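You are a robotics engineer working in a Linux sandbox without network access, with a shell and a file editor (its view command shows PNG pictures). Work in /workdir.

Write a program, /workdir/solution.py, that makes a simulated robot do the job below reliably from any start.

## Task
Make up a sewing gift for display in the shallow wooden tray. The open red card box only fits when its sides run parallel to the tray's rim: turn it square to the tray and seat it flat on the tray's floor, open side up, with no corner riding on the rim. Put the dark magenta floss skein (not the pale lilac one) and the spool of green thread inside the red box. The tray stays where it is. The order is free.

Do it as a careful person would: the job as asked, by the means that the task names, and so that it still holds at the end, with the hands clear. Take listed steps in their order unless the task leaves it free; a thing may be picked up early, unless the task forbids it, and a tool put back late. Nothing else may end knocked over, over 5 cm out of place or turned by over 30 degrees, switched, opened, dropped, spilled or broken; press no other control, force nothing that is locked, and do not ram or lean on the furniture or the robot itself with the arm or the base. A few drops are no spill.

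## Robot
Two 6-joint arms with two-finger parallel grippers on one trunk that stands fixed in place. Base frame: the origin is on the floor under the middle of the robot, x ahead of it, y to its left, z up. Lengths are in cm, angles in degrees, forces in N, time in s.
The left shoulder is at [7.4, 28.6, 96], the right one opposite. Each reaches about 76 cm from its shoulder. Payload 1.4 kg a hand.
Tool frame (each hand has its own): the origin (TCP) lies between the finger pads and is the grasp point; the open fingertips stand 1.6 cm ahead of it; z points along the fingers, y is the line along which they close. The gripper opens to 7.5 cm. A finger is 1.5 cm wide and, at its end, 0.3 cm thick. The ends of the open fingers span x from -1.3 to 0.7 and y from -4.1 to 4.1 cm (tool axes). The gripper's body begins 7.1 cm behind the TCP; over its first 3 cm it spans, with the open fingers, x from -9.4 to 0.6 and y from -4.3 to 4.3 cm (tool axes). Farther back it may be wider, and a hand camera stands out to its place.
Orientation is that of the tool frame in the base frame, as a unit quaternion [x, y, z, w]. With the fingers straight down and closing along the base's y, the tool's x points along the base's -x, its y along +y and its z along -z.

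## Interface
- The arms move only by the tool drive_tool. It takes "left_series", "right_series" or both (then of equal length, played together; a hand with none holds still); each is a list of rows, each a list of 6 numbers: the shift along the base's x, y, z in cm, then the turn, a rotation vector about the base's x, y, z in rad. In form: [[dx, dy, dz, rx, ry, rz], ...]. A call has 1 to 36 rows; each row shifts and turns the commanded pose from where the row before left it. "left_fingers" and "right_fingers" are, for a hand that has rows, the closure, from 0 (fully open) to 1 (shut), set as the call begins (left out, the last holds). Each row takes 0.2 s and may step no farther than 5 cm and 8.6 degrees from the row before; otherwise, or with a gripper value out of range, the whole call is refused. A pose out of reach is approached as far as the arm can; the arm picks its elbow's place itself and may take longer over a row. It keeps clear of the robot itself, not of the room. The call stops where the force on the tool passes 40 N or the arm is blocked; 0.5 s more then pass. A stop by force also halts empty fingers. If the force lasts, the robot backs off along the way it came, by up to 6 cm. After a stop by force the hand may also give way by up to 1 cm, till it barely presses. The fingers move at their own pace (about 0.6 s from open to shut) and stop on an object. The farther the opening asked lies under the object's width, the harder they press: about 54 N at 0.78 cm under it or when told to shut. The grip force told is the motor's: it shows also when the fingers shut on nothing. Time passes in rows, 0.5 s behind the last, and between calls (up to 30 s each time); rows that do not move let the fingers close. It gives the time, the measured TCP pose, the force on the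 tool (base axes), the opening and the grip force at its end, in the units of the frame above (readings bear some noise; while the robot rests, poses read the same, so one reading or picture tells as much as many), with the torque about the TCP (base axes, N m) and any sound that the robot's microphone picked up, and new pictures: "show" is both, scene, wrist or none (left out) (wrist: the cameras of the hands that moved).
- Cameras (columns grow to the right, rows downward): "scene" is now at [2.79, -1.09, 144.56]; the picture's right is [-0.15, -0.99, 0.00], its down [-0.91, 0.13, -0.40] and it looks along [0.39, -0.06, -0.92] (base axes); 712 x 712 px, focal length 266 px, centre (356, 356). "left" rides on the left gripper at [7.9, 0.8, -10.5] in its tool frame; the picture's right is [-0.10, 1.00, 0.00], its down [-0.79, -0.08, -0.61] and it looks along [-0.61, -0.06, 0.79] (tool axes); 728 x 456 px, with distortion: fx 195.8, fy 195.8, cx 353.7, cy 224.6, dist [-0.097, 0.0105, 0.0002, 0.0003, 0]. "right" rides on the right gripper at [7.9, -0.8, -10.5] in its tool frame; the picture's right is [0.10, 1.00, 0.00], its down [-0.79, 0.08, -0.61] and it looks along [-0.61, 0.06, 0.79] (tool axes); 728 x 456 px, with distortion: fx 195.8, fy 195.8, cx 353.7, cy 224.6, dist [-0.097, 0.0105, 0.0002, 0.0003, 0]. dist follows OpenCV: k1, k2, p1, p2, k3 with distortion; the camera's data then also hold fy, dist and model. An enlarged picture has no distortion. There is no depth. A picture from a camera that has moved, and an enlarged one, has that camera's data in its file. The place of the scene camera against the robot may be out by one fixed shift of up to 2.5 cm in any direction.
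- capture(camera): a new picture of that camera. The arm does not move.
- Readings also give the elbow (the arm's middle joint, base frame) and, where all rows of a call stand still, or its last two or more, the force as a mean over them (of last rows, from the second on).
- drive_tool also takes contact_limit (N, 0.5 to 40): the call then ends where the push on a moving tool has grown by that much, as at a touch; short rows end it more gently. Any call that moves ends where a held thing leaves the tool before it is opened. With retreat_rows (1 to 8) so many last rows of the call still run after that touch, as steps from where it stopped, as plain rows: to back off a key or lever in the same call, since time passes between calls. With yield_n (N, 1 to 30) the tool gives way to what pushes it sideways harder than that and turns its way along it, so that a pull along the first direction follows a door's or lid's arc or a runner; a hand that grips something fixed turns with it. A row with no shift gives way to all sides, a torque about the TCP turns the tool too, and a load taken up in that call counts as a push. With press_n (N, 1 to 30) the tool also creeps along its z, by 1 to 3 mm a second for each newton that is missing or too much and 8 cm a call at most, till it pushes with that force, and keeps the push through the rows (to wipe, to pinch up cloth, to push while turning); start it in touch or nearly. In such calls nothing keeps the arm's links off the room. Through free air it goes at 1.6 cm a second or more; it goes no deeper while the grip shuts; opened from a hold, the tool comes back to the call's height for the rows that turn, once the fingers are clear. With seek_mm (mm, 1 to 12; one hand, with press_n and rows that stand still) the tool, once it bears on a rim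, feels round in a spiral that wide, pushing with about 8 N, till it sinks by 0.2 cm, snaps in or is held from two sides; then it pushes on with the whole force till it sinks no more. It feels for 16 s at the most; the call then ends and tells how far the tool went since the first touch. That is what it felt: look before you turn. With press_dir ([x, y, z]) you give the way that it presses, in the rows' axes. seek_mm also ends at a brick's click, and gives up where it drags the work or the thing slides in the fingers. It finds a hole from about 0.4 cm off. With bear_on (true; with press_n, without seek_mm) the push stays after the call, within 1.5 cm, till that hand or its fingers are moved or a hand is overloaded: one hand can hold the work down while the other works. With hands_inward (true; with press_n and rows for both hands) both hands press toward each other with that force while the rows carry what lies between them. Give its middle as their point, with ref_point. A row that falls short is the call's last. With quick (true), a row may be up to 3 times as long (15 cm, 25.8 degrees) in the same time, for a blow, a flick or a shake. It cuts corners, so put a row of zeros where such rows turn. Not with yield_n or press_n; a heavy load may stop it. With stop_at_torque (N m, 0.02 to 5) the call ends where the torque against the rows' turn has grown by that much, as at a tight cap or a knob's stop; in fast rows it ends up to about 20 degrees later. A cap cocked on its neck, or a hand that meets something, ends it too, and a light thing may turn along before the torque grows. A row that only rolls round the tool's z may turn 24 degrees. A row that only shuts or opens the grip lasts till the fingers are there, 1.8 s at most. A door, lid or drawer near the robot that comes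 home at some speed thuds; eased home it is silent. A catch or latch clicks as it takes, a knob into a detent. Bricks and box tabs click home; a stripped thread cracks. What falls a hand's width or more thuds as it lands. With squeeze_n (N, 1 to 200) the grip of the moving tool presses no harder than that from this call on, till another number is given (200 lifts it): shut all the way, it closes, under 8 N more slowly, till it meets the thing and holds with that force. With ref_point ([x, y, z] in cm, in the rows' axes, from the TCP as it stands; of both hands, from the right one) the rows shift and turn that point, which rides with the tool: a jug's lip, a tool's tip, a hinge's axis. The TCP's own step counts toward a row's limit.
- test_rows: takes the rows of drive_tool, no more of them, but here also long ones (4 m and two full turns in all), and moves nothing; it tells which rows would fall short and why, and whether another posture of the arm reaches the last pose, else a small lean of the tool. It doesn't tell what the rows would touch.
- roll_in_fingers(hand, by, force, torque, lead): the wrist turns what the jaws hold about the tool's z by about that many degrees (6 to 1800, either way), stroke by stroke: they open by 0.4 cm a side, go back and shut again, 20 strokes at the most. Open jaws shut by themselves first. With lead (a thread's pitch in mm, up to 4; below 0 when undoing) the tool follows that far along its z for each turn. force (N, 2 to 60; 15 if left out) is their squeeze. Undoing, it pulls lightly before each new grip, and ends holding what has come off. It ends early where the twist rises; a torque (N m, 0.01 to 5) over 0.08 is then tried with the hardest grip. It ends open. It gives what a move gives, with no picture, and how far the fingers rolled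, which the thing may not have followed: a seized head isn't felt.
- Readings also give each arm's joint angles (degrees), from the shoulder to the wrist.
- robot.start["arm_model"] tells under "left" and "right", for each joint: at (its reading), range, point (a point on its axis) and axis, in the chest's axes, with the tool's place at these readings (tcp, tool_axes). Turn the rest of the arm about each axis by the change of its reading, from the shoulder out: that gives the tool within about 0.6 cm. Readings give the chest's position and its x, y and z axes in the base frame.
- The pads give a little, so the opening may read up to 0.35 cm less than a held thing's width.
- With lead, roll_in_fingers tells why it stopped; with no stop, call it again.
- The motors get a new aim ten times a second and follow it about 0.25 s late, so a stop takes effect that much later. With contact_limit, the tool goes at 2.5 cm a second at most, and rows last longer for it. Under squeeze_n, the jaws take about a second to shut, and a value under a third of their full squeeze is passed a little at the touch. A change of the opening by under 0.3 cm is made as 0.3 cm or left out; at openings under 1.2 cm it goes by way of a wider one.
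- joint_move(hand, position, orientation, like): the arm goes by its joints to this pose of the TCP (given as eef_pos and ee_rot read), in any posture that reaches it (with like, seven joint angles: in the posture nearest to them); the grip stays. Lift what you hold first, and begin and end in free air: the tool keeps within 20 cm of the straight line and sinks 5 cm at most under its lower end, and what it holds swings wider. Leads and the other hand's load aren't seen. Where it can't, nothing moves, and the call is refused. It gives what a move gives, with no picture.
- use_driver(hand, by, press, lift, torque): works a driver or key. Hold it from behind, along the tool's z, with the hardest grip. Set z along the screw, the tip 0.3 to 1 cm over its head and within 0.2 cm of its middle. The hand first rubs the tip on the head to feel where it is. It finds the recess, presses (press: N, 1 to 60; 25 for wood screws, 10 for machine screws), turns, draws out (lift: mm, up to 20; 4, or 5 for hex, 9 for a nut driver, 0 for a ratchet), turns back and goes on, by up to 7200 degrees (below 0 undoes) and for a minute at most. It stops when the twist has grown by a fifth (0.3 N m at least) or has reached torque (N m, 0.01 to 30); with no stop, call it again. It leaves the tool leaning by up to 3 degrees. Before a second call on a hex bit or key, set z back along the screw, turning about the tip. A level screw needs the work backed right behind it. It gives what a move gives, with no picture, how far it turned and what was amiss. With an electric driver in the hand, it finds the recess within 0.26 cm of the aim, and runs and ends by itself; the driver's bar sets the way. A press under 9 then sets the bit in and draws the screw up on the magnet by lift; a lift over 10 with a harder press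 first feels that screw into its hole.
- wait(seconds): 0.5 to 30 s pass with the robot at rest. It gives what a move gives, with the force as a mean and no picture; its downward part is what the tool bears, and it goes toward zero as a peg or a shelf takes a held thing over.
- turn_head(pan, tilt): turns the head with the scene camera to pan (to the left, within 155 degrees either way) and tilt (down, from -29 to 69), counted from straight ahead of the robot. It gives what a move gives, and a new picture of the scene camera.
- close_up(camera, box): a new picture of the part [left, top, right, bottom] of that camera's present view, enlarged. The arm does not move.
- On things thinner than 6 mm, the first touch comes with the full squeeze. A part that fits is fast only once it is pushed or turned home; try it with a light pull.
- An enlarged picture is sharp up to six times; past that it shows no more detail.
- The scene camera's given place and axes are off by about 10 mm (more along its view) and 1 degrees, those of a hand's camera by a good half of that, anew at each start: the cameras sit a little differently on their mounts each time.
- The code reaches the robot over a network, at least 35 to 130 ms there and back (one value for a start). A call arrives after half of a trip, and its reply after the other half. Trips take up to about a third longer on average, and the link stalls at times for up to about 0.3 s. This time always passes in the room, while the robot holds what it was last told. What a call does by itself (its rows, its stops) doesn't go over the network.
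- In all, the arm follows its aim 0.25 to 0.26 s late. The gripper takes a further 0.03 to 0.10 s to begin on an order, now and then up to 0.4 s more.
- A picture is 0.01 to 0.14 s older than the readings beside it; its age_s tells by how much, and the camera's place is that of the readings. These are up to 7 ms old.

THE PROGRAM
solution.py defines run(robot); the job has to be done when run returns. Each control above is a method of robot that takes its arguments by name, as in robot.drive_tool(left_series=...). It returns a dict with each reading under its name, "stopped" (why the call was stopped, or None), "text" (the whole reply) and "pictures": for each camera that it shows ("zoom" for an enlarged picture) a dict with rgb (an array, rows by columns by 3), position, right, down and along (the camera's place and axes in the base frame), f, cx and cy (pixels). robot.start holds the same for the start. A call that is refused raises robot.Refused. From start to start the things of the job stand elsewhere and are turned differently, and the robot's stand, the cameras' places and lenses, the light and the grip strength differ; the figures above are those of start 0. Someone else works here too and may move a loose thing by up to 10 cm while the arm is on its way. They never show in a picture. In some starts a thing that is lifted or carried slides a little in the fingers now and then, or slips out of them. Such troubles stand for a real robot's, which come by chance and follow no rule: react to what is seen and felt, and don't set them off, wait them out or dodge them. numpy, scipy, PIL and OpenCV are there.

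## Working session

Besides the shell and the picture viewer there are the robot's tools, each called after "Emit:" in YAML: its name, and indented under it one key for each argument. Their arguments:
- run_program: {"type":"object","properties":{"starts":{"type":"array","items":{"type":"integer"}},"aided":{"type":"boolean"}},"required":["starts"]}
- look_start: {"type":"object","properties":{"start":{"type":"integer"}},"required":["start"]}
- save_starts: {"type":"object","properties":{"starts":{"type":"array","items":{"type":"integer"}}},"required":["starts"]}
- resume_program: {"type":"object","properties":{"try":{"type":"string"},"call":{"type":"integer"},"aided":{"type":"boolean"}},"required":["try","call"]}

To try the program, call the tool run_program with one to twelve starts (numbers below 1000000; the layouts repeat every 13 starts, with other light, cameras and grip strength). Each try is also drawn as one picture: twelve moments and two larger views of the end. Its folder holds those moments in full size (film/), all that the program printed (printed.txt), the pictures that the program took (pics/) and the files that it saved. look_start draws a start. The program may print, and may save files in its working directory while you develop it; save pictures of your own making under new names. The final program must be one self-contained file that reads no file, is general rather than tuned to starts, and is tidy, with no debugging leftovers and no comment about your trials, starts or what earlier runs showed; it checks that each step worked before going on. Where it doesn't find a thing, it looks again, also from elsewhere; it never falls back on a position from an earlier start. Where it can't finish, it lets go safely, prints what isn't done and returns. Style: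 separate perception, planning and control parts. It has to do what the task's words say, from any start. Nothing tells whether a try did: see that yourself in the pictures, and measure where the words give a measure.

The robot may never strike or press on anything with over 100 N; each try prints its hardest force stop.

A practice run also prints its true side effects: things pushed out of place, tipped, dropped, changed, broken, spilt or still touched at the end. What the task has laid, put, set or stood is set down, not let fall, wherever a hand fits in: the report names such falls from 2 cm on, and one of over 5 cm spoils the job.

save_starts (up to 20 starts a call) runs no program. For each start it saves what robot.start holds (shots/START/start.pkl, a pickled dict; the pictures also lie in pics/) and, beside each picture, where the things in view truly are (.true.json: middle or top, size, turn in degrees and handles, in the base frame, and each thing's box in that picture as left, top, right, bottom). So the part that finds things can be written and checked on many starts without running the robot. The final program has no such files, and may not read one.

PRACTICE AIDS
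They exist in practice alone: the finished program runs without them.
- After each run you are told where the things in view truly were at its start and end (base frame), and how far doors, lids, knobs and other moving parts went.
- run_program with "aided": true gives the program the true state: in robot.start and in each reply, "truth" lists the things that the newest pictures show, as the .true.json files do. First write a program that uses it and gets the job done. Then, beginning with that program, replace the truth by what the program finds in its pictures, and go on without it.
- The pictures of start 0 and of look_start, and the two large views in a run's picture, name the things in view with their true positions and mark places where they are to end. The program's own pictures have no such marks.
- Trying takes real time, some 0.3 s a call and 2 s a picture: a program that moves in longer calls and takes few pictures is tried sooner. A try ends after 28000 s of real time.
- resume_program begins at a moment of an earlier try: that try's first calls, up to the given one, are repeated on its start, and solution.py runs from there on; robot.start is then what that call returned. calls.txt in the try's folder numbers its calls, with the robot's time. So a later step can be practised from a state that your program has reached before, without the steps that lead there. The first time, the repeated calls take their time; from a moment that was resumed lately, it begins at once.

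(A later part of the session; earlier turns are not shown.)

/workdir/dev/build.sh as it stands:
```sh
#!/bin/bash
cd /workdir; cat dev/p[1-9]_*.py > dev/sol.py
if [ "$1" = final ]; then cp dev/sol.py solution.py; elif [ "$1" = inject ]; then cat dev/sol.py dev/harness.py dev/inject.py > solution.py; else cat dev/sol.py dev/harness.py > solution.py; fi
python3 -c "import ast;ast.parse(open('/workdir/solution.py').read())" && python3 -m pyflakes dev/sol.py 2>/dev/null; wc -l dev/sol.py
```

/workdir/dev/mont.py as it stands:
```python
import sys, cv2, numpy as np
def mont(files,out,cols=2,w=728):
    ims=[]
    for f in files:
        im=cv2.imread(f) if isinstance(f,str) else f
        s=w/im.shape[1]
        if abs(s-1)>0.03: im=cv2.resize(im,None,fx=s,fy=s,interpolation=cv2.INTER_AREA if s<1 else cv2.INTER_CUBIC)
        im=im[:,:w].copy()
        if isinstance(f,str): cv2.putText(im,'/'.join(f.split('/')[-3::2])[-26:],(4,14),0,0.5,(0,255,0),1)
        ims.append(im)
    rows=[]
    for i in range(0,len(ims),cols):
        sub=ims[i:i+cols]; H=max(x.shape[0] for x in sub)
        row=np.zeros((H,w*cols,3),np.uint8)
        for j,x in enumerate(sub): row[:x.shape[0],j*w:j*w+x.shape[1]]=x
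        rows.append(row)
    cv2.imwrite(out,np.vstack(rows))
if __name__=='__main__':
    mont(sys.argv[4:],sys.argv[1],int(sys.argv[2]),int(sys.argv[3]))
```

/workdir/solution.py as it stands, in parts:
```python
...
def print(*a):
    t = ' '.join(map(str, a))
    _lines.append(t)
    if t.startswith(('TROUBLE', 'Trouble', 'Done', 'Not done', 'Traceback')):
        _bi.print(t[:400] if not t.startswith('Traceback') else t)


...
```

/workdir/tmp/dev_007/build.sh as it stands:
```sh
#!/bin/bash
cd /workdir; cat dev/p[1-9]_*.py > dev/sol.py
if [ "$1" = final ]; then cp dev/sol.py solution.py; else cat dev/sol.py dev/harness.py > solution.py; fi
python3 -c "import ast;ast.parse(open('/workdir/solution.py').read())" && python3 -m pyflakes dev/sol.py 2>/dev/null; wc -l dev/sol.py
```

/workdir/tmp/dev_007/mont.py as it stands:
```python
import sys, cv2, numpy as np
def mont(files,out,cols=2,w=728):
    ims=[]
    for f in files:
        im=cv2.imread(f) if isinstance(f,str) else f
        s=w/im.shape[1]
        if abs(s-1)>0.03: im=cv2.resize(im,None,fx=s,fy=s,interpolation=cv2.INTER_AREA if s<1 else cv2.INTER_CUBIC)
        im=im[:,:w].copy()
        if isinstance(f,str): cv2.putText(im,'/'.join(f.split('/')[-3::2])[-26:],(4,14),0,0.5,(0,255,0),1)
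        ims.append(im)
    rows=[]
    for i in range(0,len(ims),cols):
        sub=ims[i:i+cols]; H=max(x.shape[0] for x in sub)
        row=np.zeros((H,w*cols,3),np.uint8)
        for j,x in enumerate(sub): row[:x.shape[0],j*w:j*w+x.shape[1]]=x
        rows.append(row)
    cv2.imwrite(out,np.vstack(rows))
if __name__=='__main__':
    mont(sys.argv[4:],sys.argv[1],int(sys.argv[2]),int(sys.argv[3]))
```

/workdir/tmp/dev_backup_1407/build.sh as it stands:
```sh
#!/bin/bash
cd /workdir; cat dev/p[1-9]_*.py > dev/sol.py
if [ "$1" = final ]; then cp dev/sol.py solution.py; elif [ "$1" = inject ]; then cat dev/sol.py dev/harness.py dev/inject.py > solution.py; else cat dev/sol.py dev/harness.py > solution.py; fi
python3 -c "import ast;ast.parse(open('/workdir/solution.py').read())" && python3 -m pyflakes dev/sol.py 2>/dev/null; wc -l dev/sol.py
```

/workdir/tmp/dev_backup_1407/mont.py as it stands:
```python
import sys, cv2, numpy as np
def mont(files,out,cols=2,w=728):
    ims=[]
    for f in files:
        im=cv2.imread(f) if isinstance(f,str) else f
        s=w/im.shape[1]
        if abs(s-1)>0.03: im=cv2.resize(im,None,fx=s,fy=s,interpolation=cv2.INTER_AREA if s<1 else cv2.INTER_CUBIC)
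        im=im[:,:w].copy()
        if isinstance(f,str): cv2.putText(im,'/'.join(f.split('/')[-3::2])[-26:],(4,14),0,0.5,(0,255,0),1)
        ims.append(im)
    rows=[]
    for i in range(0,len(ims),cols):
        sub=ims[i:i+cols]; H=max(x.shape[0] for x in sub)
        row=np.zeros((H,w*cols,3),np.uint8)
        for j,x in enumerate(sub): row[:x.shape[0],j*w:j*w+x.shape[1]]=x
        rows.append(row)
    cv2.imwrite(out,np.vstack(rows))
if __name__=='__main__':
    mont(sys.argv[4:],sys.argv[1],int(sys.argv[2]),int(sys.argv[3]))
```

```bash
cd /workdir && cat dev/p6_control.py
```

```text
# ----------------------------------------------------------------------------
# Control: the cameras and the hands
# ----------------------------------------------------------------------------

class Camera:
    def __init__(self, robot, name):
        self.robot, self.name = robot, name

    def look(self):
        return View(self.robot.capture(camera=self.name)["pictures"][self.name])

    def close_up(self, middle, half):
        box = [float(edge) for edge in (*(middle - half), *(middle + half))]
        return View(self.robot.close_up(camera=self.name, box=box)["pictures"]["zoom"])

    def zoom(self, plain, point, reach):
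        """An enlarged view of what lies within reach of a point in the camera's present view."""
        half = reach * plain.focal[0] / np.linalg.norm(point - plain.pose[:3, 3])
        if half > plain.size.min() / 2:
            return copy(plain)
        view = self.close_up(np.clip(plain.pixels(point), half, plain.size - half), half)
        view.pose = plain.pose @ inverse(plain.told) @ view.told
        return view


class Head(Camera):
    def __init__(self, robot):
        super().__init__(robot, "scene")
        self.last = None
        robot.turn_head(pan=0, tilt=HEAD_TILT)

    def survey(self):
        scene = survey(self.look(), self.zoom, self.last)
        self.last = scene or self.last
        return scene


class Hand(Camera):
    """An arm with its gripper and camera.

    Its readings are off by a shift in the world and by a bend in the wrist. These two
    errors are learnt anew whenever its camera sights a thing of known pose.
    """

    def __init__(self, robot, side):
        super().__init__(robot, side)
        self.outward = 1 if side == "left" else -1
        self.arm = Arm(robot.start["arm_model"][side], np.array(robot.start["chest position"]))
        self.errors = np.eye(4), np.eye(4)
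        self.camera_error = np.eye(4)
        self.trail = np.zeros(6)  # how far each joint is taken to trail its command
        self.held = None          # the pose of the held thing in the tool frame
        self.taken = None         # the reading at which it was taken
        self.note(robot.start)

    def note(self, reply):
        self.reading = shift(*reply[f"{self.name}_eef_pos"])
        self.reading[:3, :3] = Rotation.from_quat(reply[f"{self.name}_ee_rot"]).as_matrix()
        self.opening = reply[f"{self.name}_gripper_width"]
        self.borne = reply[f"{self.name}_contact_force"][2]

    def bend(self, readings):
        """The wrist's error in the tool frame; it does not roll with the tool."""
        roll = self.arm.roll(readings)
        return inverse(roll) @ self.errors[1] @ roll

    def as_true(self, reading):
        return self.errors[0] @ reading @ self.bend(reading)

    def as_read(self, poses):
        readings = shifted = inverse(self.errors[0]) @ poses
        for _ in range(2):
            readings = shifted @ inverse(self.bend(readings))
        return readings

    @property
    def pose(self):
        return self.as_true(self.reading)

    def room(self, poses):
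        return self.arm.room(self.as_read(poses))

    def look(self):
        view = super().look()
        view.pose = self.pose @ self.camera_error @ inverse(self.reading) @ view.told
        return view

    def learn(self, view, correction):
        """Take it that the hand, and its view with it, truly lies where the correction moves it."""
        tool, roll, bend = correction @ self.pose, self.arm.roll(self.reading), np.eye(4)
        bend[:3, :3] = self.reading[:3, :3].T @ tool[:3, :3]
        self.errors = shift(*(tool - self.reading)[:3, 3]), roll @ bend @ inverse(roll)
        view.pose = correction @ view.pose

    def find_camera(self):
        """Measure where the camera sits by the fingertips, seen against several parts of the bench."""
        tips = View(self.robot.start["pictures"][self.name]).pixels(carry(self.reading, FINGER_CORNER))
        views = []
        for x, y in ((42, 30), (38, 42), (38, 52), (34, 38), (42, 20)):
            self.go(tool_pose((x, self.outward * y, 92)), opening=FULL_OPENING)
            views.append(self.close_up(tips, np.array([100, 55])))
            told = inverse(self.reading) @ views[-1].told
            found = camera_from_fingers(views, told, self.opening) if len(views) >= 3 else None
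            if found is not None:
                self.camera_error = found @ inverse(told)
                return

    def drive(self, rows, opening=None, **options):
        if opening is not None:
            options[f"{self.name}_fingers"] = 1 - opening / FULL_OPENING
        for first in range(0, len(rows), 36):
            try:
                reply = self.robot.drive_tool(**{f"{self.name}_series": rows[first:first + 36]}, **options)
            except self.robot.Refused as refusal:
                raise Trouble(f"a move of the {self.name} hand was refused: {refusal}") from refusal
            self.note(reply)
            if reply["stopped"]:
                self.trail = np.zeros(6)
                raise Trouble(f"the {self.name} hand was stopped: {reply['stopped']}")

    def go(self, reading, pace=3.0, **options):
        """Move till the readings show a pose, and tell how far each joint fell short.

        A first row takes up the friction of the joints that turn back.
        """
        path = self.arm.path(self.reading, reading, pace)
        angles = self.arm.solve(path)[0]
        turns = wrap(np.diff(angles, axis=0))
        lead = np.clip(self.trail + 8 * turns.sum(0), -FRICTION, FRICTION) - self.trail
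        for step in (lead, *turns):
            self.trail = np.clip(self.trail + step, -FRICTION, FRICTION)
        rows = [row(self.reading, self.arm.turned(self.reading, lead)), *map(row, path, path[1:]), STILL]
        self.drive(rows, **options)
        return wrap(angles[-1] - self.arm.solve(self.reading)[0])

    def move(self, pose, pace=3.0, **options):
        return self.go(self.as_read(pose), pace, **options)

    def relax(self, short):
        """Take back what the joints fell short, so that a blocked hand stops pushing and does not spring."""
        self.drive([row(self.reading, self.arm.turned(self.reading, -short / 4))] * 4 + [STILL])

    def place(self, pose, within=0.2):
        """Move gently, and then make up for what the soft joints fall short."""
        short = np.zeros(6)
        for _ in range(3):
            miss = step_of(inverse(self.pose) @ pose)
            if np.linalg.norm(miss[:3]) < within and np.linalg.norm(miss[3:]) < 4 * within:
                return
            short += self.move(pose, 0.6, contact_limit=GUARD)
        missed = np.linalg.norm((self.pose - pose)[:3, 3])
        wound_up = np.linalg.norm((self.arm.turned(self.reading, short) - self.reading)[:3, 3])
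        if missed > 0.25 and wound_up > 0.8:
            self.relax(short)
        if missed > 1.5:
            raise Trouble(f"the {self.name} hand does not get where it should")

    def touch_down(self, pose, beyond=0.8):
        """Sink on to a pose in short steps till something bears the hand, at most `beyond` below it."""
        short, stalls = np.zeros(6), 0
        if self.pose[2, 3] > pose[2, 3] + 1.2:
            short += self.move(raised(pose, 0.7), 0.5, contact_limit=GUARD)
        while self.pose[2, 3] > pose[2, 3] - beyond + 0.2:
            before = self.pose[2, 3]
            short += self.move(raised(pose, before - 0.5 - pose[2, 3]), 0.25, contact_limit=GUARD)
            stalls = stalls + 1 if self.pose[2, 3] > before - 0.2 else 0
            if stalls and (self.borne > 3.0 or stalls > 3):
                return self.relax(short)

    def set_fingers(self, opening, **options):
        self.drive([STILL] * 6, opening, **options)

    def park(self):
        """Stand aside, out of the head camera's way."""
        with suppress(Trouble):
            self.go(tool_pose((30, 43 * self.outward, 98), -40 * self.outward, 35), opening=FULL_OPENING)


# ----------------------------------------------------------------------------
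# Control: keeping the hand and the things in sight
# ----------------------------------------------------------------------------

def check_unmoved(name, seen, known, distance=3.0):
    change = step_of(inverse(known) @ seen)
    if np.linalg.norm(change[:3]) > distance or (name != "spool" and abs(change[5]) > 10):
        raise Trouble(f"the {name} is no longer where it was")


def take_bearings(hand, scene):
    """Learn the hand's errors, however large, from a look down on the box."""
    box = scene.poses["box"]
    hand.move(vantage(hand, box[:3, 3]))
    seen, view = find_box(hand.look(), hand.zoom)
    if seen is not None:
        seen = seen @ turn(z=180 * (seen[:3, 0] @ box[:3, 0] < 0))
        fit = settle_box(view, seen, seen @ inverse(box) @ scene.poses["tray"])
    if seen is None or not fit.good(35, 0.6):
        raise Trouble(f"the {hand.name} hand's camera does not show the box")
    check_unmoved("box", fit.pose, box, 7.0)
    hand.learn(view, box @ inverse(fit.pose))


def sight_box(hand, scene):
    """Learn the hand's errors from a close look at the box, which must be where it was."""
    view, box = hand.look(), scene.poses["box"]
    fit = best_fit([fit_box(view, box, [2, 2, 0.7, 1.5, 1.5, 5], search, scene.poses["tray"]) for search in (10, 35)])
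    if not (fit.good(35, 0.5) or fit.good(22, 0.65)):
        raise Trouble("the box does not show where it was")
    check_unmoved("box", fit.pose, box)
    hand.learn(view, box @ inverse(fit.pose))
    return view


def sight_tray(hand, scene):
    """Learn the hand's errors from a look at the empty tray."""
    view, tray = hand.look(), scene.poses["tray"]
    for spread in ((0,), (-1.5, 0, 1.5)):
        fit = best_fit([fit_tray(view, tray @ shift(x, y), [0.6, 0.6, 0.5, 1, 1, 1], None, scene.poses["box"])
                        for x, y in product(spread, spread)])
        if fit.good(50, 0.7):
            break
    if not fit.good(35, 0.55):
        raise Trouble("the tray does not show where it was")
    hand.learn(view, tray @ inverse(fit.pose))


def sight_skein(hand, scene):
    """Take a second view of a skein that may be propped up, since one does not tell how it slopes."""
    hand.move(vantage(hand, scene.poses["skein"][:3, 3]))
    seen = find_skein(hand.look(), scene)
    if seen is not None:
        scene.poses["skein"] = seen


def see_loose(name, view, guess):
    """The pose of the skein or the spool that rests near a guess."""
    seen = (track_skein if name == "skein" else track_spool)(view, guess)
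    if seen is None:
        raise Trouble(f"the {name} does not show where it was")
    check_unmoved(name, seen, guess)
    return seen


def pinches(hand, box):
    """Whether the fingers' ends are on an end wall of a box with this pose."""
    x, y, z = np.abs(carry(inverse(box) @ hand.pose, FINGER_END))
    return abs(x - BOX[0] / 2) < 1.5 and y < BOX[1] / 2 + 0.5 and z < BOX[2] + 0.5


def see_held(name, hand, view, tray=None):
    """Measure anew how the thing sits in the fingers."""
    guess = hand.pose @ hand.held
    if name == "box":
        fit = track_box(view, guess, tray)
        seen = fit.pose if fit.good(25, 0.55) and pinches(hand, fit.pose) else None
    elif name == "skein":
        seen = track_skein(view, guess)
    else:
        fit = fit_outline(view, spool_outline, guess, [0.5, 0.5, 0.5, 0.1, 0.1, 0.1], 12)
        seen = fit.pose if fit.good(10, 0.3) else None
    if hand.opening < LEAST_WIDTH[name] or (seen is None and name == "box"):
        raise Trouble(f"the {name} is not in the hand as it should be")
    if seen is not None:
        hand.held = inverse(hand.pose) @ seen


def see_box_over_tray(hand, scene):
    """Measure the held box and, as far as it shows, the tray under it; the tray's fit is returned."""
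    view = hand.look()
    see_held("box", hand, view, scene.poses["tray"])
    scene.poses["box"] = hand.pose @ hand.held
    fit = fit_tray(view, scene.poses["tray"], [0.7, 0.7, 0.05, 0.15, 0.15, 1.5], None, scene.poses["box"])
    if fit.good(15, 0.5):
        scene.poses["tray"] = fit.pose
    return fit


# ----------------------------------------------------------------------------
# Control: the steps
# ----------------------------------------------------------------------------

def take(name, plan, scene):
    """Come down on a thing, looking at it at every stage, and shut the fingers on it."""
    hand, pose, propped = plan.hand, scene.poses[name], scene.propped(name)
    hand.move(raised(pose @ plan.grip, HOVER + 2), opening=OPENINGS[name][0])
    for height in (4.0, 2.0 if name == "skein" else 0.0, None):
        if name == "box":
            sight_box(hand, scene)
        else:
            pose = scene.poses[name] = see_loose(name, hand.look(), pose)
        if height is not None:
            hand.place(raised(pose @ plan.grip, height))
    if name == "skein" and not propped:
        hand.touch_down(pose @ plan.grip, 1.3)
        if abs(hand.pose[2, 1]) > 0.08:  # in a rolled hand, the lower finger rises off the bench as it closes
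            hand.set_fingers(SKEIN_SNUG)
            hand.touch_down(hand.pose, 1.0)
        pose = raised(pose, (hand.pose - pose @ plan.grip)[2, 3])
    else:
        hand.place(pose @ plan.grip)
    hand.held, hand.taken = inverse(hand.pose) @ pose, hand.reading
    hand.set_fingers(0.0, squeeze_n=SQUEEZE[name])
    if hand.opening < LEAST_WIDTH[name]:
        raise Trouble(f"the fingers missed the {name}")


def bring(name, plan, scene, goal, errors=None):
    """Lift the held thing, see that it came along, and carry it level to above its goal."""
    hand = plan.hand
    start = hand.pose @ hand.held
    height = carrying_height(name, scene, start, goal)
    hand.place(raised(start, height - start[2, 3]) @ inverse(hand.held), 0.4)
    see_held(name, hand, hand.look())
    hand.errors = errors or hand.errors
    hand.move(raised(goal, height - goal[2, 3]) @ inverse(hand.held), 1.5)


def let_go(name, hand):
    hand.held = None
    hand.set_fingers(OPENINGS[name][1], squeeze_n=200)


def still_holds(name, hand):
    """Whether the thing is still between the fingers; the box's wall is too thin to be felt there."""
    if name != "box":
        return hand.opening >= LEAST_WIDTH[name]
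    fit = track_box(hand.look(), hand.pose @ hand.held)
    return not fit.good(25, 0.55) or pinches(hand, fit.pose)


def put_back(hand):
    """Set what the hand still holds down where it was taken."""
    origin = hand.as_true(hand.taken)
    if np.linalg.norm((hand.pose - origin)[:2, 3]) > 2:
        height = max(hand.pose[2, 3], origin[2, 3] + SPOOL_HEIGHT + 2)
        hand.move(raised(hand.pose, height - hand.pose[2, 3]), 0.7)
        hand.move(raised(origin, height - origin[2, 3]), 1.5)
    hand.touch_down(origin)


def withdraw(name, hand, scene):
    """Leave the hand empty and parked, whatever state a step has left it in."""
    if hand.held is not None:
        with suppress(Trouble):
            if still_holds(name, hand):
                put_back(hand)
        with suppress(Trouble):
            let_go(name, hand)
    if hand.pose[2, 3] < scene.bench + 10:
        with suppress(Trouble):
            hand.move(raised(hand.pose, scene.bench + 12 - hand.pose[2, 3]), 0.8)
    hand.park()


def seat_box(plan, scene):
    """Put one long edge of the box into the tray, slide it up to the rim and lower the other edge."""
    hand = plan.hand
    seat = inverse(scene.poses["tray"]) @ plan.goal @ shift(x=-0.3 * np.sign(plan.grip[0, 3]))
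    low = np.sign((inverse(plan.goal) @ plan.stages[0])[1, 2])
    at_box, at_tray = hand.errors, None
    if not scene.within("tray", scene.poses["box"][:3, 3], 4.0):
        grip = plan.goal @ plan.grip
        for pose in (vantage(hand, plan.goal[:3, 3]), raised(grip, HOVER + 3), raised(grip, HOVER - 1)):
            hand.move(pose)
            sight_tray(hand, scene)
        hand.move(raised(hand.pose, 4))
        at_tray, hand.errors = hand.errors, at_box
    take("box", plan, scene)
    bring("box", plan, scene, plan.goal @ shift(y=-low), at_tray)
    if see_box_over_tray(hand, scene).share < 0.3:
        raise Trouble("the tray does not show under the box")

    def target(angle, gap, rise):
        return scene.poses["tray"] @ seat @ entering(low, angle, gap, rise) @ inverse(hand.held)

    for push in (0.0, 0.2, 0.4):
        for slant in ((TIPPING, 1.0, 2.8), (TIPPING, 0.8, 0.7), (TIPPING, 0.1, 0.7),
                      (6, -push, 0.6), (3, 0.1 - push, 0.5)):
            hand.place(target(*slant), 0.12)
            see_box_over_tray(hand, scene)
        hand.touch_down(target(0, 0.1, 0))
        see_box_over_tray(hand, scene)
        if scene.seated():
            return let_go("box", hand)
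        hand.place(raised(hand.pose, 2.5), 0.4)
        see_box_over_tray(hand, scene)
    raise Trouble("the box does not go down into the tray")


def put_in_box(name, plan, scene):
    hand = plan.hand
    take(name, plan, scene)
    bring(name, plan, scene, plan.goal)
    for height in (BOX[2] + 0.7, 1.8):
        see_held(name, hand, sight_box(hand, scene))
        hand.place(raised(plan.goal, height) @ inverse(hand.held))
    hand.touch_down(plan.goal @ inverse(hand.held))
    let_go(name, hand)


def set_aside(name, plan, scene):
    """Set a thing down at a stop on the bench."""
    hand = plan.hand
    take(name, plan, scene)
    bring(name, plan, scene, plan.goal)
    see_held(name, hand, hand.look())
    hand.touch_down(raised(plan.goal, 0.5) @ inverse(hand.held), 2.5)
    let_go(name, hand)


def look_round(head, hands):
    """Survey the bench by the head, and look for what that misses from over the bench with each hand."""
    scene = head.survey() or head.survey()
    for hand, y in product(hands, (12, 38)):
        if scene and len(scene.poses) == len(SURFACES):
            break
        with suppress(Trouble):
            if scene:
                take_bearings(hand, scene)
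            hand.move(tool_pose((44, y * hand.outward, 100), 0, 20))
            scene = scene or survey(hand.look(), hand.zoom)
            if scene:
                find_loose(hand.look(), scene)
        hand.park()
    return scene


def choose_hand(name, scene, hands):
    """The hand for a move. The head's view may be shifted, so if neither seems to reach, both take their bearings."""
    with suppress(Trouble):
        return plan_move(name, scene, hands, hands).hand
    for hand in hands:
        with suppress(Trouble):
            take_bearings(hand, scene)
        hand.park()
    return plan_move(name, scene, hands, hands).hand


def move_thing(name, scene, hands):
    """One go at taking a thing to its place; the hand ends empty and parked."""
    hand = choose_hand(name, scene, hands)
    try:
        take_bearings(hand, scene)
        if name == "skein" and scene.by_rim(name):
            sight_skein(hand, scene)
        plan = plan_move(name, scene, [hand], hands)
        if not plan.final:
            set_aside(name, plan, scene)
        elif name == "box":
            seat_box(plan, scene)
        else:
            put_in_box(name, plan, scene)
    finally:
        withdraw(name, hand, scene)


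def run(robot):
    head, hands = Head(robot), [Hand(robot, side) for side in ("left", "right")]
    for hand in hands:
        with suppress(Trouble):
            hand.find_camera()
        hand.park()
    goes = Counter()
    while True:
        scene = look_round(head, hands)
        if scene is None:
            print("Not done: the red box or the wooden tray was not found.")
            return
        unfinished = scene.unfinished()
        name = next((name for name in unfinished if name in scene.poses and goes[name] < GOES), None)
        if name is None:
            break
        goes[name] += 1
        try:
            move_thing(name, scene, hands)
        except Trouble as trouble:
            print(f"Trouble with the {name}: {trouble}. Looking again.")
    for name in unfinished:
        print(f"Not done: {TASKS[name]}" + ("." if name in scene.poses else "; it was not found."))
    if not unfinished:
        print("Done: the box is seated in the tray, with the skein and the spool in it.")
```

```bash
cd /workdir && dev/build.sh final && awk 'length>120' solution.py | wc -l && grep -nE "open\(|pickle|truth|imwrite|\.save|TODO|DEBUG|print\(" solution.py; cp solution.py tmp/solution_v2.py; md5sum solution.py; python3 -c "print([(n,n%13) for n in range(300,336)])"
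```

```text
1710 dev/sol.py
0
1696:            print("Not done: the red box or the wooden tray was not found.")
1706:            print(f"Trouble with the {name}: {trouble}. Looking again.")
1708:        print(f"Not done: {TASKS[name]}" + ("." if name in scene.poses else "; it was not found."))
1710:        print("Done: the box is seated in the tray, with the skein and the spool in it.")
5739803cc643360f9e48978506e44a70  solution.py
[(300, 1), (301, 2), (302, 3), (303, 4), (304, 5), (305, 6), (306, 7), (307, 8), (308, 9), (309, 10), (310, 11), (311, 12), (312, 0), (313, 1), (314, 2), (315, 3), (316, 4), (317, 5), (318, 6), (319, 7), (320, 8), (321, 9), (322, 10), (323, 11), (324, 12), (325, 0), (326, 1), (327, 2), (328, 3), (329, 4), (330, 5), (331, 6), (332, 7), (333, 8), (334, 9), (335, 10)]
```

Emit:
run_program:
  starts: [300,301,302,303,304,305,306,307,308,309,310,311]

```text
start 300: the program ran to its end; ended at 262 s after 154 calls; force stops 0; side effects: none; picture: runs/027_start300/film.png
truly, at the start (base frame, cm): red gift box middle [44.7, -31.4, 77.7], turned 37.0 degrees; floss tray top [44.7, 11.1, 76.3], turned -110.0 degrees; magenta floss skein middle [45.4, 36.4, 76.7], turned 28.0 degrees; red gift box top [44.7, -31.4, 76.1], turned 37.0 degrees; thread spool middle [47.8, -17.9, 78.1], turned 27.0 degrees; floss tray middle [44.7, 11.1, 77.1], turned -110.0 degrees
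truly, at the end (base frame, cm): red gift box middle [44.8, 11.2, 78.1], turned 70.0 degrees; floss tray top [44.7, 11.1, 76.3], turned -110.0 degrees; magenta floss skein middle [44.9, 11.3, 77.2], turned 79.0 degrees; red gift box top [44.8, 11.2, 76.5], turned 70.0 degrees; thread spool middle [45.4, 6.5, 78.7], turned 23.0 degrees; floss tray middle [44.7, 11.1, 77.1], turned -110.0 degrees; order card middle [39.5, -77.5, 76.0], turned -93.0 degrees
truly, parts that move: seed bead organiser lid turns from 0 (shut) to 180 (open) degrees: 180 at the start, 180 to 180 on the way, 180 at the end; lint roller drum turns from 0 (shut) to 360 (open) degrees: -0 at the start, -0 to -0 on the way, -0 at the end; cut bead organiser lid turns from 0 (shut) to 180 (open) degrees: 180 at the start, 180 to 180 on the way, 180 at the end; spray bottle trigger turns from 0 (shut) to 20 (open) degrees: -0 at the start, -0 to -0 on the way, -0 at the end; small hoop thumbscrew turns from 0 (shut) to 1440 (open) degrees: 0 at the start, 0 to 0 on the way, 0 at the end; light box power button slides from 0 (shut) to 2 (open) mm: -0 at the start, -0 to -0 on the way, -0 at the end
Trouble with the skein: the skein does not show where it was. Looking again.
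Done: the box is seated in the tray, with the skein and the spool in it.

start 301: the program ran to its end; ended at 253 s after 152 calls; force stops 0; side effects: none; picture: runs/027_start301/film.png
truly, at the start (base frame, cm): red gift box middle [42.1, -22.3, 77.7], turned 30.0 degrees; floss tray top [53.5, 4.0, 76.3], turned -90.0 degrees; magenta floss skein middle [44.7, 36.0, 76.7], turned 45.0 degrees; red gift box top [42.1, -22.3, 76.1], turned 30.0 degrees; thread spool middle [40.2, 5.3, 78.1], turned 19.0 degrees; floss tray middle [53.5, 4.0, 77.1], turned -90.0 degrees; order card middle [39.5, -77.5, 76.0], turned -93.0 degrees
truly, at the end (base frame, cm): red gift box middle [53.0, 4.3, 78.1], turned 90.0 degrees; floss tray top [53.2, 4.0, 76.3], turned -90.0 degrees; magenta floss skein middle [52.8, 3.8, 77.2], turned -7.0 degrees; red gift box top [53.0, 4.3, 76.5], turned 90.0 degrees; thread spool middle [49.8, 1.6, 78.7], turned 18.0 degrees; order card middle [39.5, -77.5, 76.0], turned -93.0 degrees
truly, parts that move: seed bead organiser lid turns from 0 (shut) to 180 (open) degrees: 180 at the start, 180 to 180 on the way, 180 at the end; lint roller drum turns from 0 (shut) to 360 (open) degrees: -0 at the start, -0 to -0 on the way, -0 at the end; cut bead organiser lid turns from 0 (shut) to 180 (open) degrees: 180 at the start, 180 to 180 on the way, 180 at the end; spray bottle trigger turns from 0 (shut) to 20 (open) degrees: -0 at the start, -0 to -0 on the way, -0 at the end; light box power button slides from 0 (shut) to 2 (open) mm: -0 at the start, -0 to -0 on the way, -0 at the end; small hoop thumbscrew turns from 0 (shut) to 1440 (open) degrees: 0 at the start, 0 to 0 on the way, 0 at the end
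Trouble with the skein: the skein does not show where it was. Looking again.
Done: the box is seated in the tray, with the skein and the spool in it.

start 302: the program ran to its end; ended at 237 s after 141 calls; force stops 0; side effects: none; picture: runs/027_start302/film.png
truly, at the start (base frame, cm): red gift box middle [48.7, -31.4, 77.7], turned 99.0 degrees; floss tray top [58.5, -1.0, 76.3], turned -90.0 degrees; magenta floss skein middle [57.9, 26.4, 76.7], turned -160.0 degrees; red gift box top [48.7, -31.4, 76.1], turned 99.0 degrees; thread spool middle [50.7, -16.5, 78.1], turned 141.0 degrees; floss tray middle [58.5, -1.0, 77.1], turned -90.0 degrees; order card middle [44.5, -82.5, 76.0], turned -93.0 degrees
truly, at the end (base frame, cm): red gift box middle [58.6, -0.7, 78.1], turned 89.0 degrees; floss tray top [58.5, -1.0, 76.3], turned -90.0 degrees; magenta floss skein middle [59.2, -1.4, 77.2], turned 173.0 degrees; red gift box top [58.6, -0.7, 76.5], turned 89.0 degrees; thread spool middle [55.1, -3.9, 78.7], turned 140.0 degrees
truly, parts that move: cut bead organiser lid turns from 0 (shut) to 180 (open) degrees: 180 at the start, 180 to 180 on the way, 180 at the end; seed bead organiser lid turns from 0 (shut) to 180 (open) degrees: 180 at the start, 180 to 180 on the way, 180 at the end; light box power button slides from 0 (shut) to 2 (open) mm: -0 at the start, -0 to -0 on the way, -0 at the end; lint roller drum turns from 0 (shut) to 360 (open) degrees: -0 at the start, -0 to -0 on the way, -0 at the end
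Done: the box is seated in the tray, with the skein and the spool in it.

start 303: the program ran to its end; ended at 271 s after 169 calls; force stops 0; side effects: none; picture: runs/027_start303/film.png
truly, at the start (base frame, cm): red gift box middle [47.6, -22.4, 77.7], turned 40.0 degrees; floss tray top [55.8, 3.6, 76.3], turned 1.0 degrees; magenta floss skein middle [47.7, 29.4, 76.7], turned -112.0 degrees; red gift box top [47.6, -22.4, 76.1], turned 40.0 degrees; thread spool middle [40.7, 6.0, 78.1], turned -21.0 degrees; floss tray middle [55.8, 3.6, 77.1], turned 1.0 degrees; order card middle [44.5, -72.5, 76.0], turned -93.0 degrees
truly, at the end (base frame, cm): red gift box middle [57.0, 3.7, 78.1], turned -179.0 degrees; floss tray top [55.8, 3.7, 76.3], turned 0.0 degrees; magenta floss skein middle [57.3, 4.1, 77.2], turned -174.0 degrees; red gift box top [57.0, 3.7, 76.5], turned -179.0 degrees; thread spool middle [52.1, 4.0, 78.7], turned -20.0 degrees; order card middle [44.5, -72.5, 76.0], turned -93.0 degrees
truly, parts that move: seed bead organiser lid turns from 0 (shut) to 180 (open) degrees: 180 at the start, 180 to 180 on the way, 180 at the end; cut bead organiser lid turns from 0 (shut) to 180 (open) degrees: 180 at the start, 180 to 180 on the way, 180 at the end; spray bottle trigger turns from 0 (shut) to 20 (open) degrees: -0 at the start, -0 to -0 on the way, -0 at the end
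Done: the box is seated in the tray, with the skein and the spool in it.

start 304: the program ran to its end; ended at 267 s after 163 calls; force stops 0; side effects: none; picture: runs/027_start304/film.png
truly, at the start (base frame, cm): red gift box middle [47.0, -30.6, 77.7], turned 23.0 degrees; floss tray top [52.8, 4.2, 76.3], turned -92.0 degrees; magenta floss skein middle [54.0, 36.7, 76.7], turned 58.0 degrees; red gift box top [47.0, -30.6, 76.1], turned 23.0 degrees; thread spool middle [36.3, -17.2, 78.1], turned 79.0 degrees; floss tray middle [52.8, 4.2, 77.1], turned -92.0 degrees; order card middle [39.5, -77.5, 76.0], turned -93.0 degrees; brown gift box lid middle [52.5, -78.0, 79.0], turned -90.0 degrees
truly, at the end (base frame, cm): red gift box middle [52.9, 4.5, 78.1], turned 88.0 degrees; floss tray top [52.8, 4.2, 76.3], turned -92.0 degrees; magenta floss skein middle [53.1, 4.4, 77.2], turned -6.0 degrees; red gift box top [52.9, 4.5, 76.5], turned 88.0 degrees; thread spool middle [49.5, 1.0, 78.7], turned 65.0 degrees; order card middle [39.5, -77.5, 76.0], turned -93.0 degrees
truly, parts that move: seed bead organiser lid turns from 0 (shut) to 180 (open) degrees: 180 at the start, 180 to 180 on the way, 180 at the end; lint roller drum turns from 0 (shut) to 360 (open) degrees: -0 at the start, -0 to -0 on the way, -0 at the end; cut bead organiser lid turns from 0 (shut) to 180 (open) degrees: 180 at the start, 180 to 180 on the way, 180 at the end; spray bottle trigger turns from 0 (shut) to 20 (open) degrees: -0 at the start, -0 to -0 on the way, -0 at the end; light box power button slides from 0 (shut) to 2 (open) mm: -0 at the start, -0 to -0 on the way, -0 at the end; small hoop thumbscrew turns from 0 (shut) to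 1440 (open) degrees: 0 at the start, 0 to 0 on the way, 0 at the end
Trouble with the box: the box does not show where it was. Looking again.
Done: the box is seated in the tray, with the skein and the spool in it.

start 305: the program ran to its end; ended at 277 s after 170 calls; force stops 0; side effects: none; picture: runs/027_start305/film.png
truly, at the start (base frame, cm): red gift box middle [50.6, -24.5, 77.7], turned -74.0 degrees; floss tray top [43.4, 10.5, 76.3], turned -35.0 degrees; magenta floss skein middle [55.5, 37.2, 76.7], turned -4.0 degrees; red gift box top [50.6, -24.5, 76.1], turned -74.0 degrees; thread spool middle [43.3, -5.5, 78.1], turned 4.0 degrees; floss tray middle [43.4, 10.5, 77.1], turned -35.0 degrees; order card middle [39.5, -77.5, 76.0], turned -93.0 degrees
truly, at the end (base frame, cm): red gift box middle [44.3, 9.9, 78.1], turned -36.0 degrees; floss tray top [43.4, 10.5, 76.3], turned -35.0 degrees; magenta floss skein middle [44.0, 9.3, 77.2], turned -30.0 degrees; red gift box top [44.3, 9.9, 76.5], turned -36.0 degrees; thread spool middle [39.6, 9.5, 78.7], turned -1.0 degrees; order card middle [39.5, -77.5, 76.0], turned -93.0 degrees; floss tray middle [43.4, 10.5, 77.1], turned -35.0 degrees
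truly, parts that move: seed bead organiser lid turns from 0 (shut) to 180 (open) degrees: 180 at the start, 180 to 180 on the way, 180 at the end; lint roller drum turns from 0 (shut) to 360 (open) degrees: -0 at the start, -0 to -0 on the way, -0 at the end; cut bead organiser lid turns from 0 (shut) to 180 (open) degrees: 180 at the start, 180 to 180 on the way, 180 at the end; spray bottle trigger turns from 0 (shut) to 20 (open) degrees: -0 at the start, -0 to -0 on the way, -0 at the end; small hoop thumbscrew turns from 0 (shut) to 1440 (open) degrees: 0 at the start, 0 to 0 on the way, 0 at the end; light box power button slides from 0 (shut) to 2 (open) mm: -0 at the start, -0 to -0 on the way, -0 at the end
Trouble with the box: the box does not show where it was. Looking again.
Done: the box is seated in the tray, with the skein and the spool in it.

start 306: the program ran to its end; ended at 231 s after 137 calls; force stops 0; side effects: none; picture: runs/027_start306/film.png
truly, at the start (base frame, cm): red gift box middle [44.9, -33.3, 77.7], turned -31.0 degrees; floss tray top [53.5, -1.0, 76.3], turned -90.0 degrees; magenta floss skein middle [49.7, 28.7, 76.7], turned 170.0 degrees; red gift box top [44.9, -33.3, 76.1], turned -31.0 degrees; thread spool middle [37.4, -7.2, 78.1], turned -128.0 degrees; floss tray middle [53.5, -1.0, 77.1], turned -90.0 degrees; order card middle [39.5, -82.5, 76.0], turned -93.0 degrees
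truly, at the end (base frame, cm): red gift box middle [53.6, -1.7, 78.1], turned -90.0 degrees; floss tray top [53.5, -1.0, 76.3], turned -90.0 degrees; magenta floss skein middle [53.5, -1.5, 77.2], turned 169.0 degrees; red gift box top [53.6, -1.7, 76.5], turned -90.0 degrees; thread spool middle [51.2, -5.2, 78.7], turned -127.0 degrees
truly, parts that move: seed bead organiser lid turns from 0 (shut) to 180 (open) degrees: 180 at the start, 180 to 180 on the way, 180 at the end; lint roller drum turns from 0 (shut) to 360 (open) degrees: -0 at the start, -0 to -0 on the way, -0 at the end; cut bead organiser lid turns from 0 (shut) to 180 (open) degrees: 180 at the start, 180 to 180 on the way, 180 at the end; spray bottle trigger turns from 0 (shut) to 20 (open) degrees: -0 at the start, -0 to -0 on the way, -0 at the end; light box power button slides from 0 (shut) to 2 (open) mm: -0 at the start, -0 to -0 on the way, -0 at the end; small hoop thumbscrew turns from 0 (shut) to 1440 (open) degrees: 0 at the start, 0 to 0 on the way, 0 at the end
Done: the box is seated in the tray, with the skein and the spool in it.

start 307: the program ran to its end; ended at 231 s after 145 calls; force stops 0; side effects: none; picture: runs/027_start307/film.png
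truly, at the start (base frame, cm): red gift box middle [45.9, -26.8, 77.7], turned -34.0 degrees; floss tray top [53.5, -1.0, 76.3], turned -90.0 degrees; magenta floss skein middle [49.4, 31.6, 76.7], turned -32.0 degrees; red gift box top [45.9, -26.8, 76.1], turned -34.0 degrees; thread spool middle [42.0, 3.2, 78.1], turned -137.0 degrees; floss tray middle [53.5, -1.0, 77.1], turned -90.0 degrees; order card middle [39.5, -82.5, 76.0], turned -93.0 degrees
truly, at the end (base frame, cm): red gift box middle [53.6, -1.4, 78.1], turned -90.0 degrees; floss tray top [53.5, -1.0, 76.3], turned -90.0 degrees; magenta floss skein middle [54.2, -1.3, 77.2], turned -2.0 degrees; red gift box top [53.6, -1.4, 76.5], turned -90.0 degrees; thread spool middle [50.4, -4.6, 78.7], turned -137.0 degrees
truly, parts that move: seed bead organiser lid turns from 0 (shut) to 180 (open) degrees: 180 at the start, 180 to 180 on the way, 180 at the end; lint roller drum turns from 0 (shut) to 360 (open) degrees: -0 at the start, -0 to -0 on the way, -0 at the end; cut bead organiser lid turns from 0 (shut) to 180 (open) degrees: 180 at the start, 180 to 180 on the way, 180 at the end; spray bottle trigger turns from 0 (shut) to 20 (open) degrees: -0 at the start, -0 to -0 on the way, -0 at the end; light box power button slides from 0 (shut) to 2 (open) mm: -0 at the start, -0 to -0 on the way, -0 at the end
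Done: the box is seated in the tray, with the skein and the spool in it.

start 308: the program ran to its end; ended at 237 s after 138 calls; force stops 0; side effects: none; picture: runs/027_start308/film.png
truly, at the start (base frame, cm): red gift box middle [53.5, -33.2, 77.7], turned -159.0 degrees; floss tray top [51.5, 3.3, 76.3], turned -150.0 degrees; magenta floss skein middle [65.7, 29.7, 76.7], turned 69.0 degrees; red gift box top [53.5, -33.2, 76.1], turned -159.0 degrees; thread spool middle [54.7, -14.0, 78.1], turned 36.0 degrees; floss tray middle [51.5, 3.3, 77.1], turned -150.0 degrees
truly, at the end (base frame, cm): red gift box middle [52.2, 3.4, 78.1], turned -150.0 degrees; floss tray top [51.6, 3.2, 76.3], turned -150.0 degrees; magenta floss skein middle [52.8, 3.8, 77.2], turned 36.0 degrees; red gift box top [52.2, 3.4, 76.5], turned -150.0 degrees; thread spool middle [48.2, 1.1, 78.7], turned 36.0 degrees
truly, parts that move: cut bead organiser lid turns from 0 (shut) to 180 (open) degrees: 180 at the start, 180 to 180 on the way, 180 at the end; seed bead organiser lid turns from 0 (shut) to 180 (open) degrees: 180 at the start, 180 to 180 on the way, 180 at the end; light box power button slides from 0 (shut) to 2 (open) mm: -0 at the start, -0 to -0 on the way, -0 at the end; small hoop thumbscrew turns from 0 (shut) to 1440 (open) degrees: 0 at the start, 0 to 0 on the way, 0 at the end; lint roller drum turns from 0 (shut) to 360 (open) degrees: -0 at the start, -0 to -0 on the way, -0 at the end
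Done: the box is seated in the tray, with the skein and the spool in it.

start 309: the program ran to its end; ended at 228 s after 142 calls; force stops 0; side effects: none; picture: runs/027_start309/film.png
truly, at the start (base frame, cm): red gift box middle [49.3, -22.2, 77.7], turned -113.0 degrees; floss tray top [53.5, 4.0, 76.3], turned -90.0 degrees; magenta floss skein middle [46.3, 27.4, 76.7], turned -136.0 degrees; red gift box top [49.3, -22.2, 76.1], turned -113.0 degrees; thread spool middle [36.9, -17.5, 78.1], turned -124.0 degrees; floss tray middle [53.5, 4.0, 77.1], turned -90.0 degrees; order card middle [39.5, -77.5, 76.0], turned -93.0 degrees; brown gift box lid middle [52.5, -78.0, 79.0], turned -90.0 degrees
truly, at the end (base frame, cm): red gift box middle [53.7, 4.3, 78.1], turned -90.0 degrees; floss tray top [53.5, 4.0, 76.3], turned -90.0 degrees; magenta floss skein middle [54.1, 4.4, 77.2], turned 175.0 degrees; red gift box top [53.7, 4.3, 76.5], turned -90.0 degrees; thread spool middle [50.6, 0.6, 78.7], turned -155.0 degrees; order card middle [39.5, -77.5, 76.0], turned -93.0 degrees
truly, parts that move: seed bead organiser lid turns from 0 (shut) to 180 (open) degrees: 180 at the start, 180 to 180 on the way, 180 at the end; lint roller drum turns from 0 (shut) to 360 (open) degrees: -0 at the start, -0 to -0 on the way, -0 at the end; cut bead organiser lid turns from 0 (shut) to 180 (open) degrees: 180 at the start, 180 to 180 on the way, 180 at the end; spray bottle trigger turns from 0 (shut) to 20 (open) degrees: -0 at the start, -0 to -0 on the way, -0 at the end; light box power button slides from 0 (shut) to 2 (open) mm: -0 at the start, -0 to -0 on the way, -0 at the end; small hoop thumbscrew turns from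 0 (shut) to 1440 (open) degrees: 0 at the start, 0 to 0 on the way, 0 at the end
Done: the box is seated in the tray, with the skein and the spool in it.

start 310: the program ran to its end; ended at 235 s after 141 calls; force stops 0; side effects: none; picture: runs/027_start310/film.png
truly, at the start (base frame, cm): red gift box middle [51.4, -33.3, 77.7], turned -82.0 degrees; floss tray top [53.5, 4.0, 76.3], turned -90.0 degrees; magenta floss skein middle [46.1, 27.9, 76.7], turned -173.0 degrees; red gift box top [51.4, -33.3, 76.1], turned -82.0 degrees; thread spool middle [41.5, 9.2, 78.1], turned -92.0 degrees; floss tray middle [53.5, 4.0, 77.1], turned -90.0 degrees; order card middle [39.5, -77.5, 76.0], turned -93.0 degrees
truly, at the end (base frame, cm): red gift box middle [53.9, 4.3, 78.1], turned -90.0 degrees; magenta floss skein middle [54.3, 4.3, 77.2], turned 175.0 degrees; red gift box top [53.9, 4.3, 76.5], turned -90.0 degrees; thread spool middle [49.5, 4.6, 78.7], turned -92.0 degrees; order card middle [39.5, -77.5, 76.0], turned -93.0 degrees
truly, parts that move: seed bead organiser lid turns from 0 (shut) to 180 (open) degrees: 180 at the start, 180 to 180 on the way, 180 at the end; lint roller drum turns from 0 (shut) to 360 (open) degrees: -0 at the start, -0 to -0 on the way, -0 at the end; cut bead organiser lid turns from 0 (shut) to 180 (open) degrees: 180 at the start, 180 to 180 on the way, 180 at the end; spray bottle trigger turns from 0 (shut) to 20 (open) degrees: -0 at the start, -0 to -0 on the way, -0 at the end; light box power button slides from 0 (shut) to 2 (open) mm: -0 at the start, -0 to -0 on the way, -0 at the end; small hoop thumbscrew turns from 0 (shut) to 1440 (open) degrees: 0 at the start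, 0 to 0 on the way, 0 at the end
Done: the box is seated in the tray, with the skein and the spool in it.

start 311: the program ran to its end; ended at 231 s after 139 calls; force stops 0; side effects: none; picture: runs/027_start311/film.png
truly, at the start (base frame, cm): red gift box middle [52.4, -26.6, 77.7], turned -106.0 degrees; floss tray top [53.1, -0.9, 76.3], turned 86.0 degrees; magenta floss skein middle [50.2, 28.3, 76.7], turned 130.0 degrees; red gift box top [52.4, -26.6, 76.1], turned -106.0 degrees; thread spool middle [40.5, -16.1, 78.1], turned 149.0 degrees; floss tray middle [53.1, -0.9, 77.1], turned 86.0 degrees; order card middle [39.5, -77.5, 76.0], turned -93.0 degrees
truly, at the end (base frame, cm): red gift box middle [53.3, -0.7, 78.1], turned -94.0 degrees; floss tray top [53.1, -0.9, 76.3], turned 86.0 degrees; magenta floss skein middle [53.5, -0.5, 77.2], turned 172.0 degrees; red gift box top [53.3, -0.7, 76.5], turned -94.0 degrees; thread spool middle [49.9, -3.8, 78.7], turned 145.0 degrees; order card middle [39.5, -77.5, 76.0], turned -93.0 degrees
truly, parts that move: seed bead organiser lid turns from 0 (shut) to 180 (open) degrees: 180 at the start, 180 to 180 on the way, 180 at the end; lint roller drum turns from 0 (shut) to 360 (open) degrees: -0 at the start, -0 to -0 on the way, -0 at the end; cut bead organiser lid turns from 0 (shut) to 180 (open) degrees: 180 at the start, 180 to 180 on the way, 180 at the end; spray bottle trigger turns from 0 (shut) to 20 (open) degrees: -0 at the start, -0 to -0 on the way, -0 at the end; light box power button slides from 0 (shut) to 2 (open) mm: -0 at the start, -0 to -0 on the way, -0 at the end
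Done: the box is seated in the tray, with the skein and the spool in it.
```

```bash
cd /workdir && cat dev/ends.py; python3 dev/ends.py 027; ls runs/027_start310
```

```text
# last head close-up of the tray from each run of a batch
import sys,glob,cv2,re; sys.path.insert(0,'/workdir/dev')
from mont import mont
ims=[]
for d in sorted(glob.glob('/workdir/runs/%s_*'%sys.argv[1])):
    z=sorted(glob.glob(d+'/pics/*zoom*.png'))
    im=cv2.imread(z[-2]); cv2.putText(im,d.split('_start')[-1],(8,50),0,1.8,(0,255,0),3); ims.append(im)
mont(ims,'/workdir/tmp/a.png',4,330)
calls.txt
film
film.png
pics
printed.txt
solution.py
```

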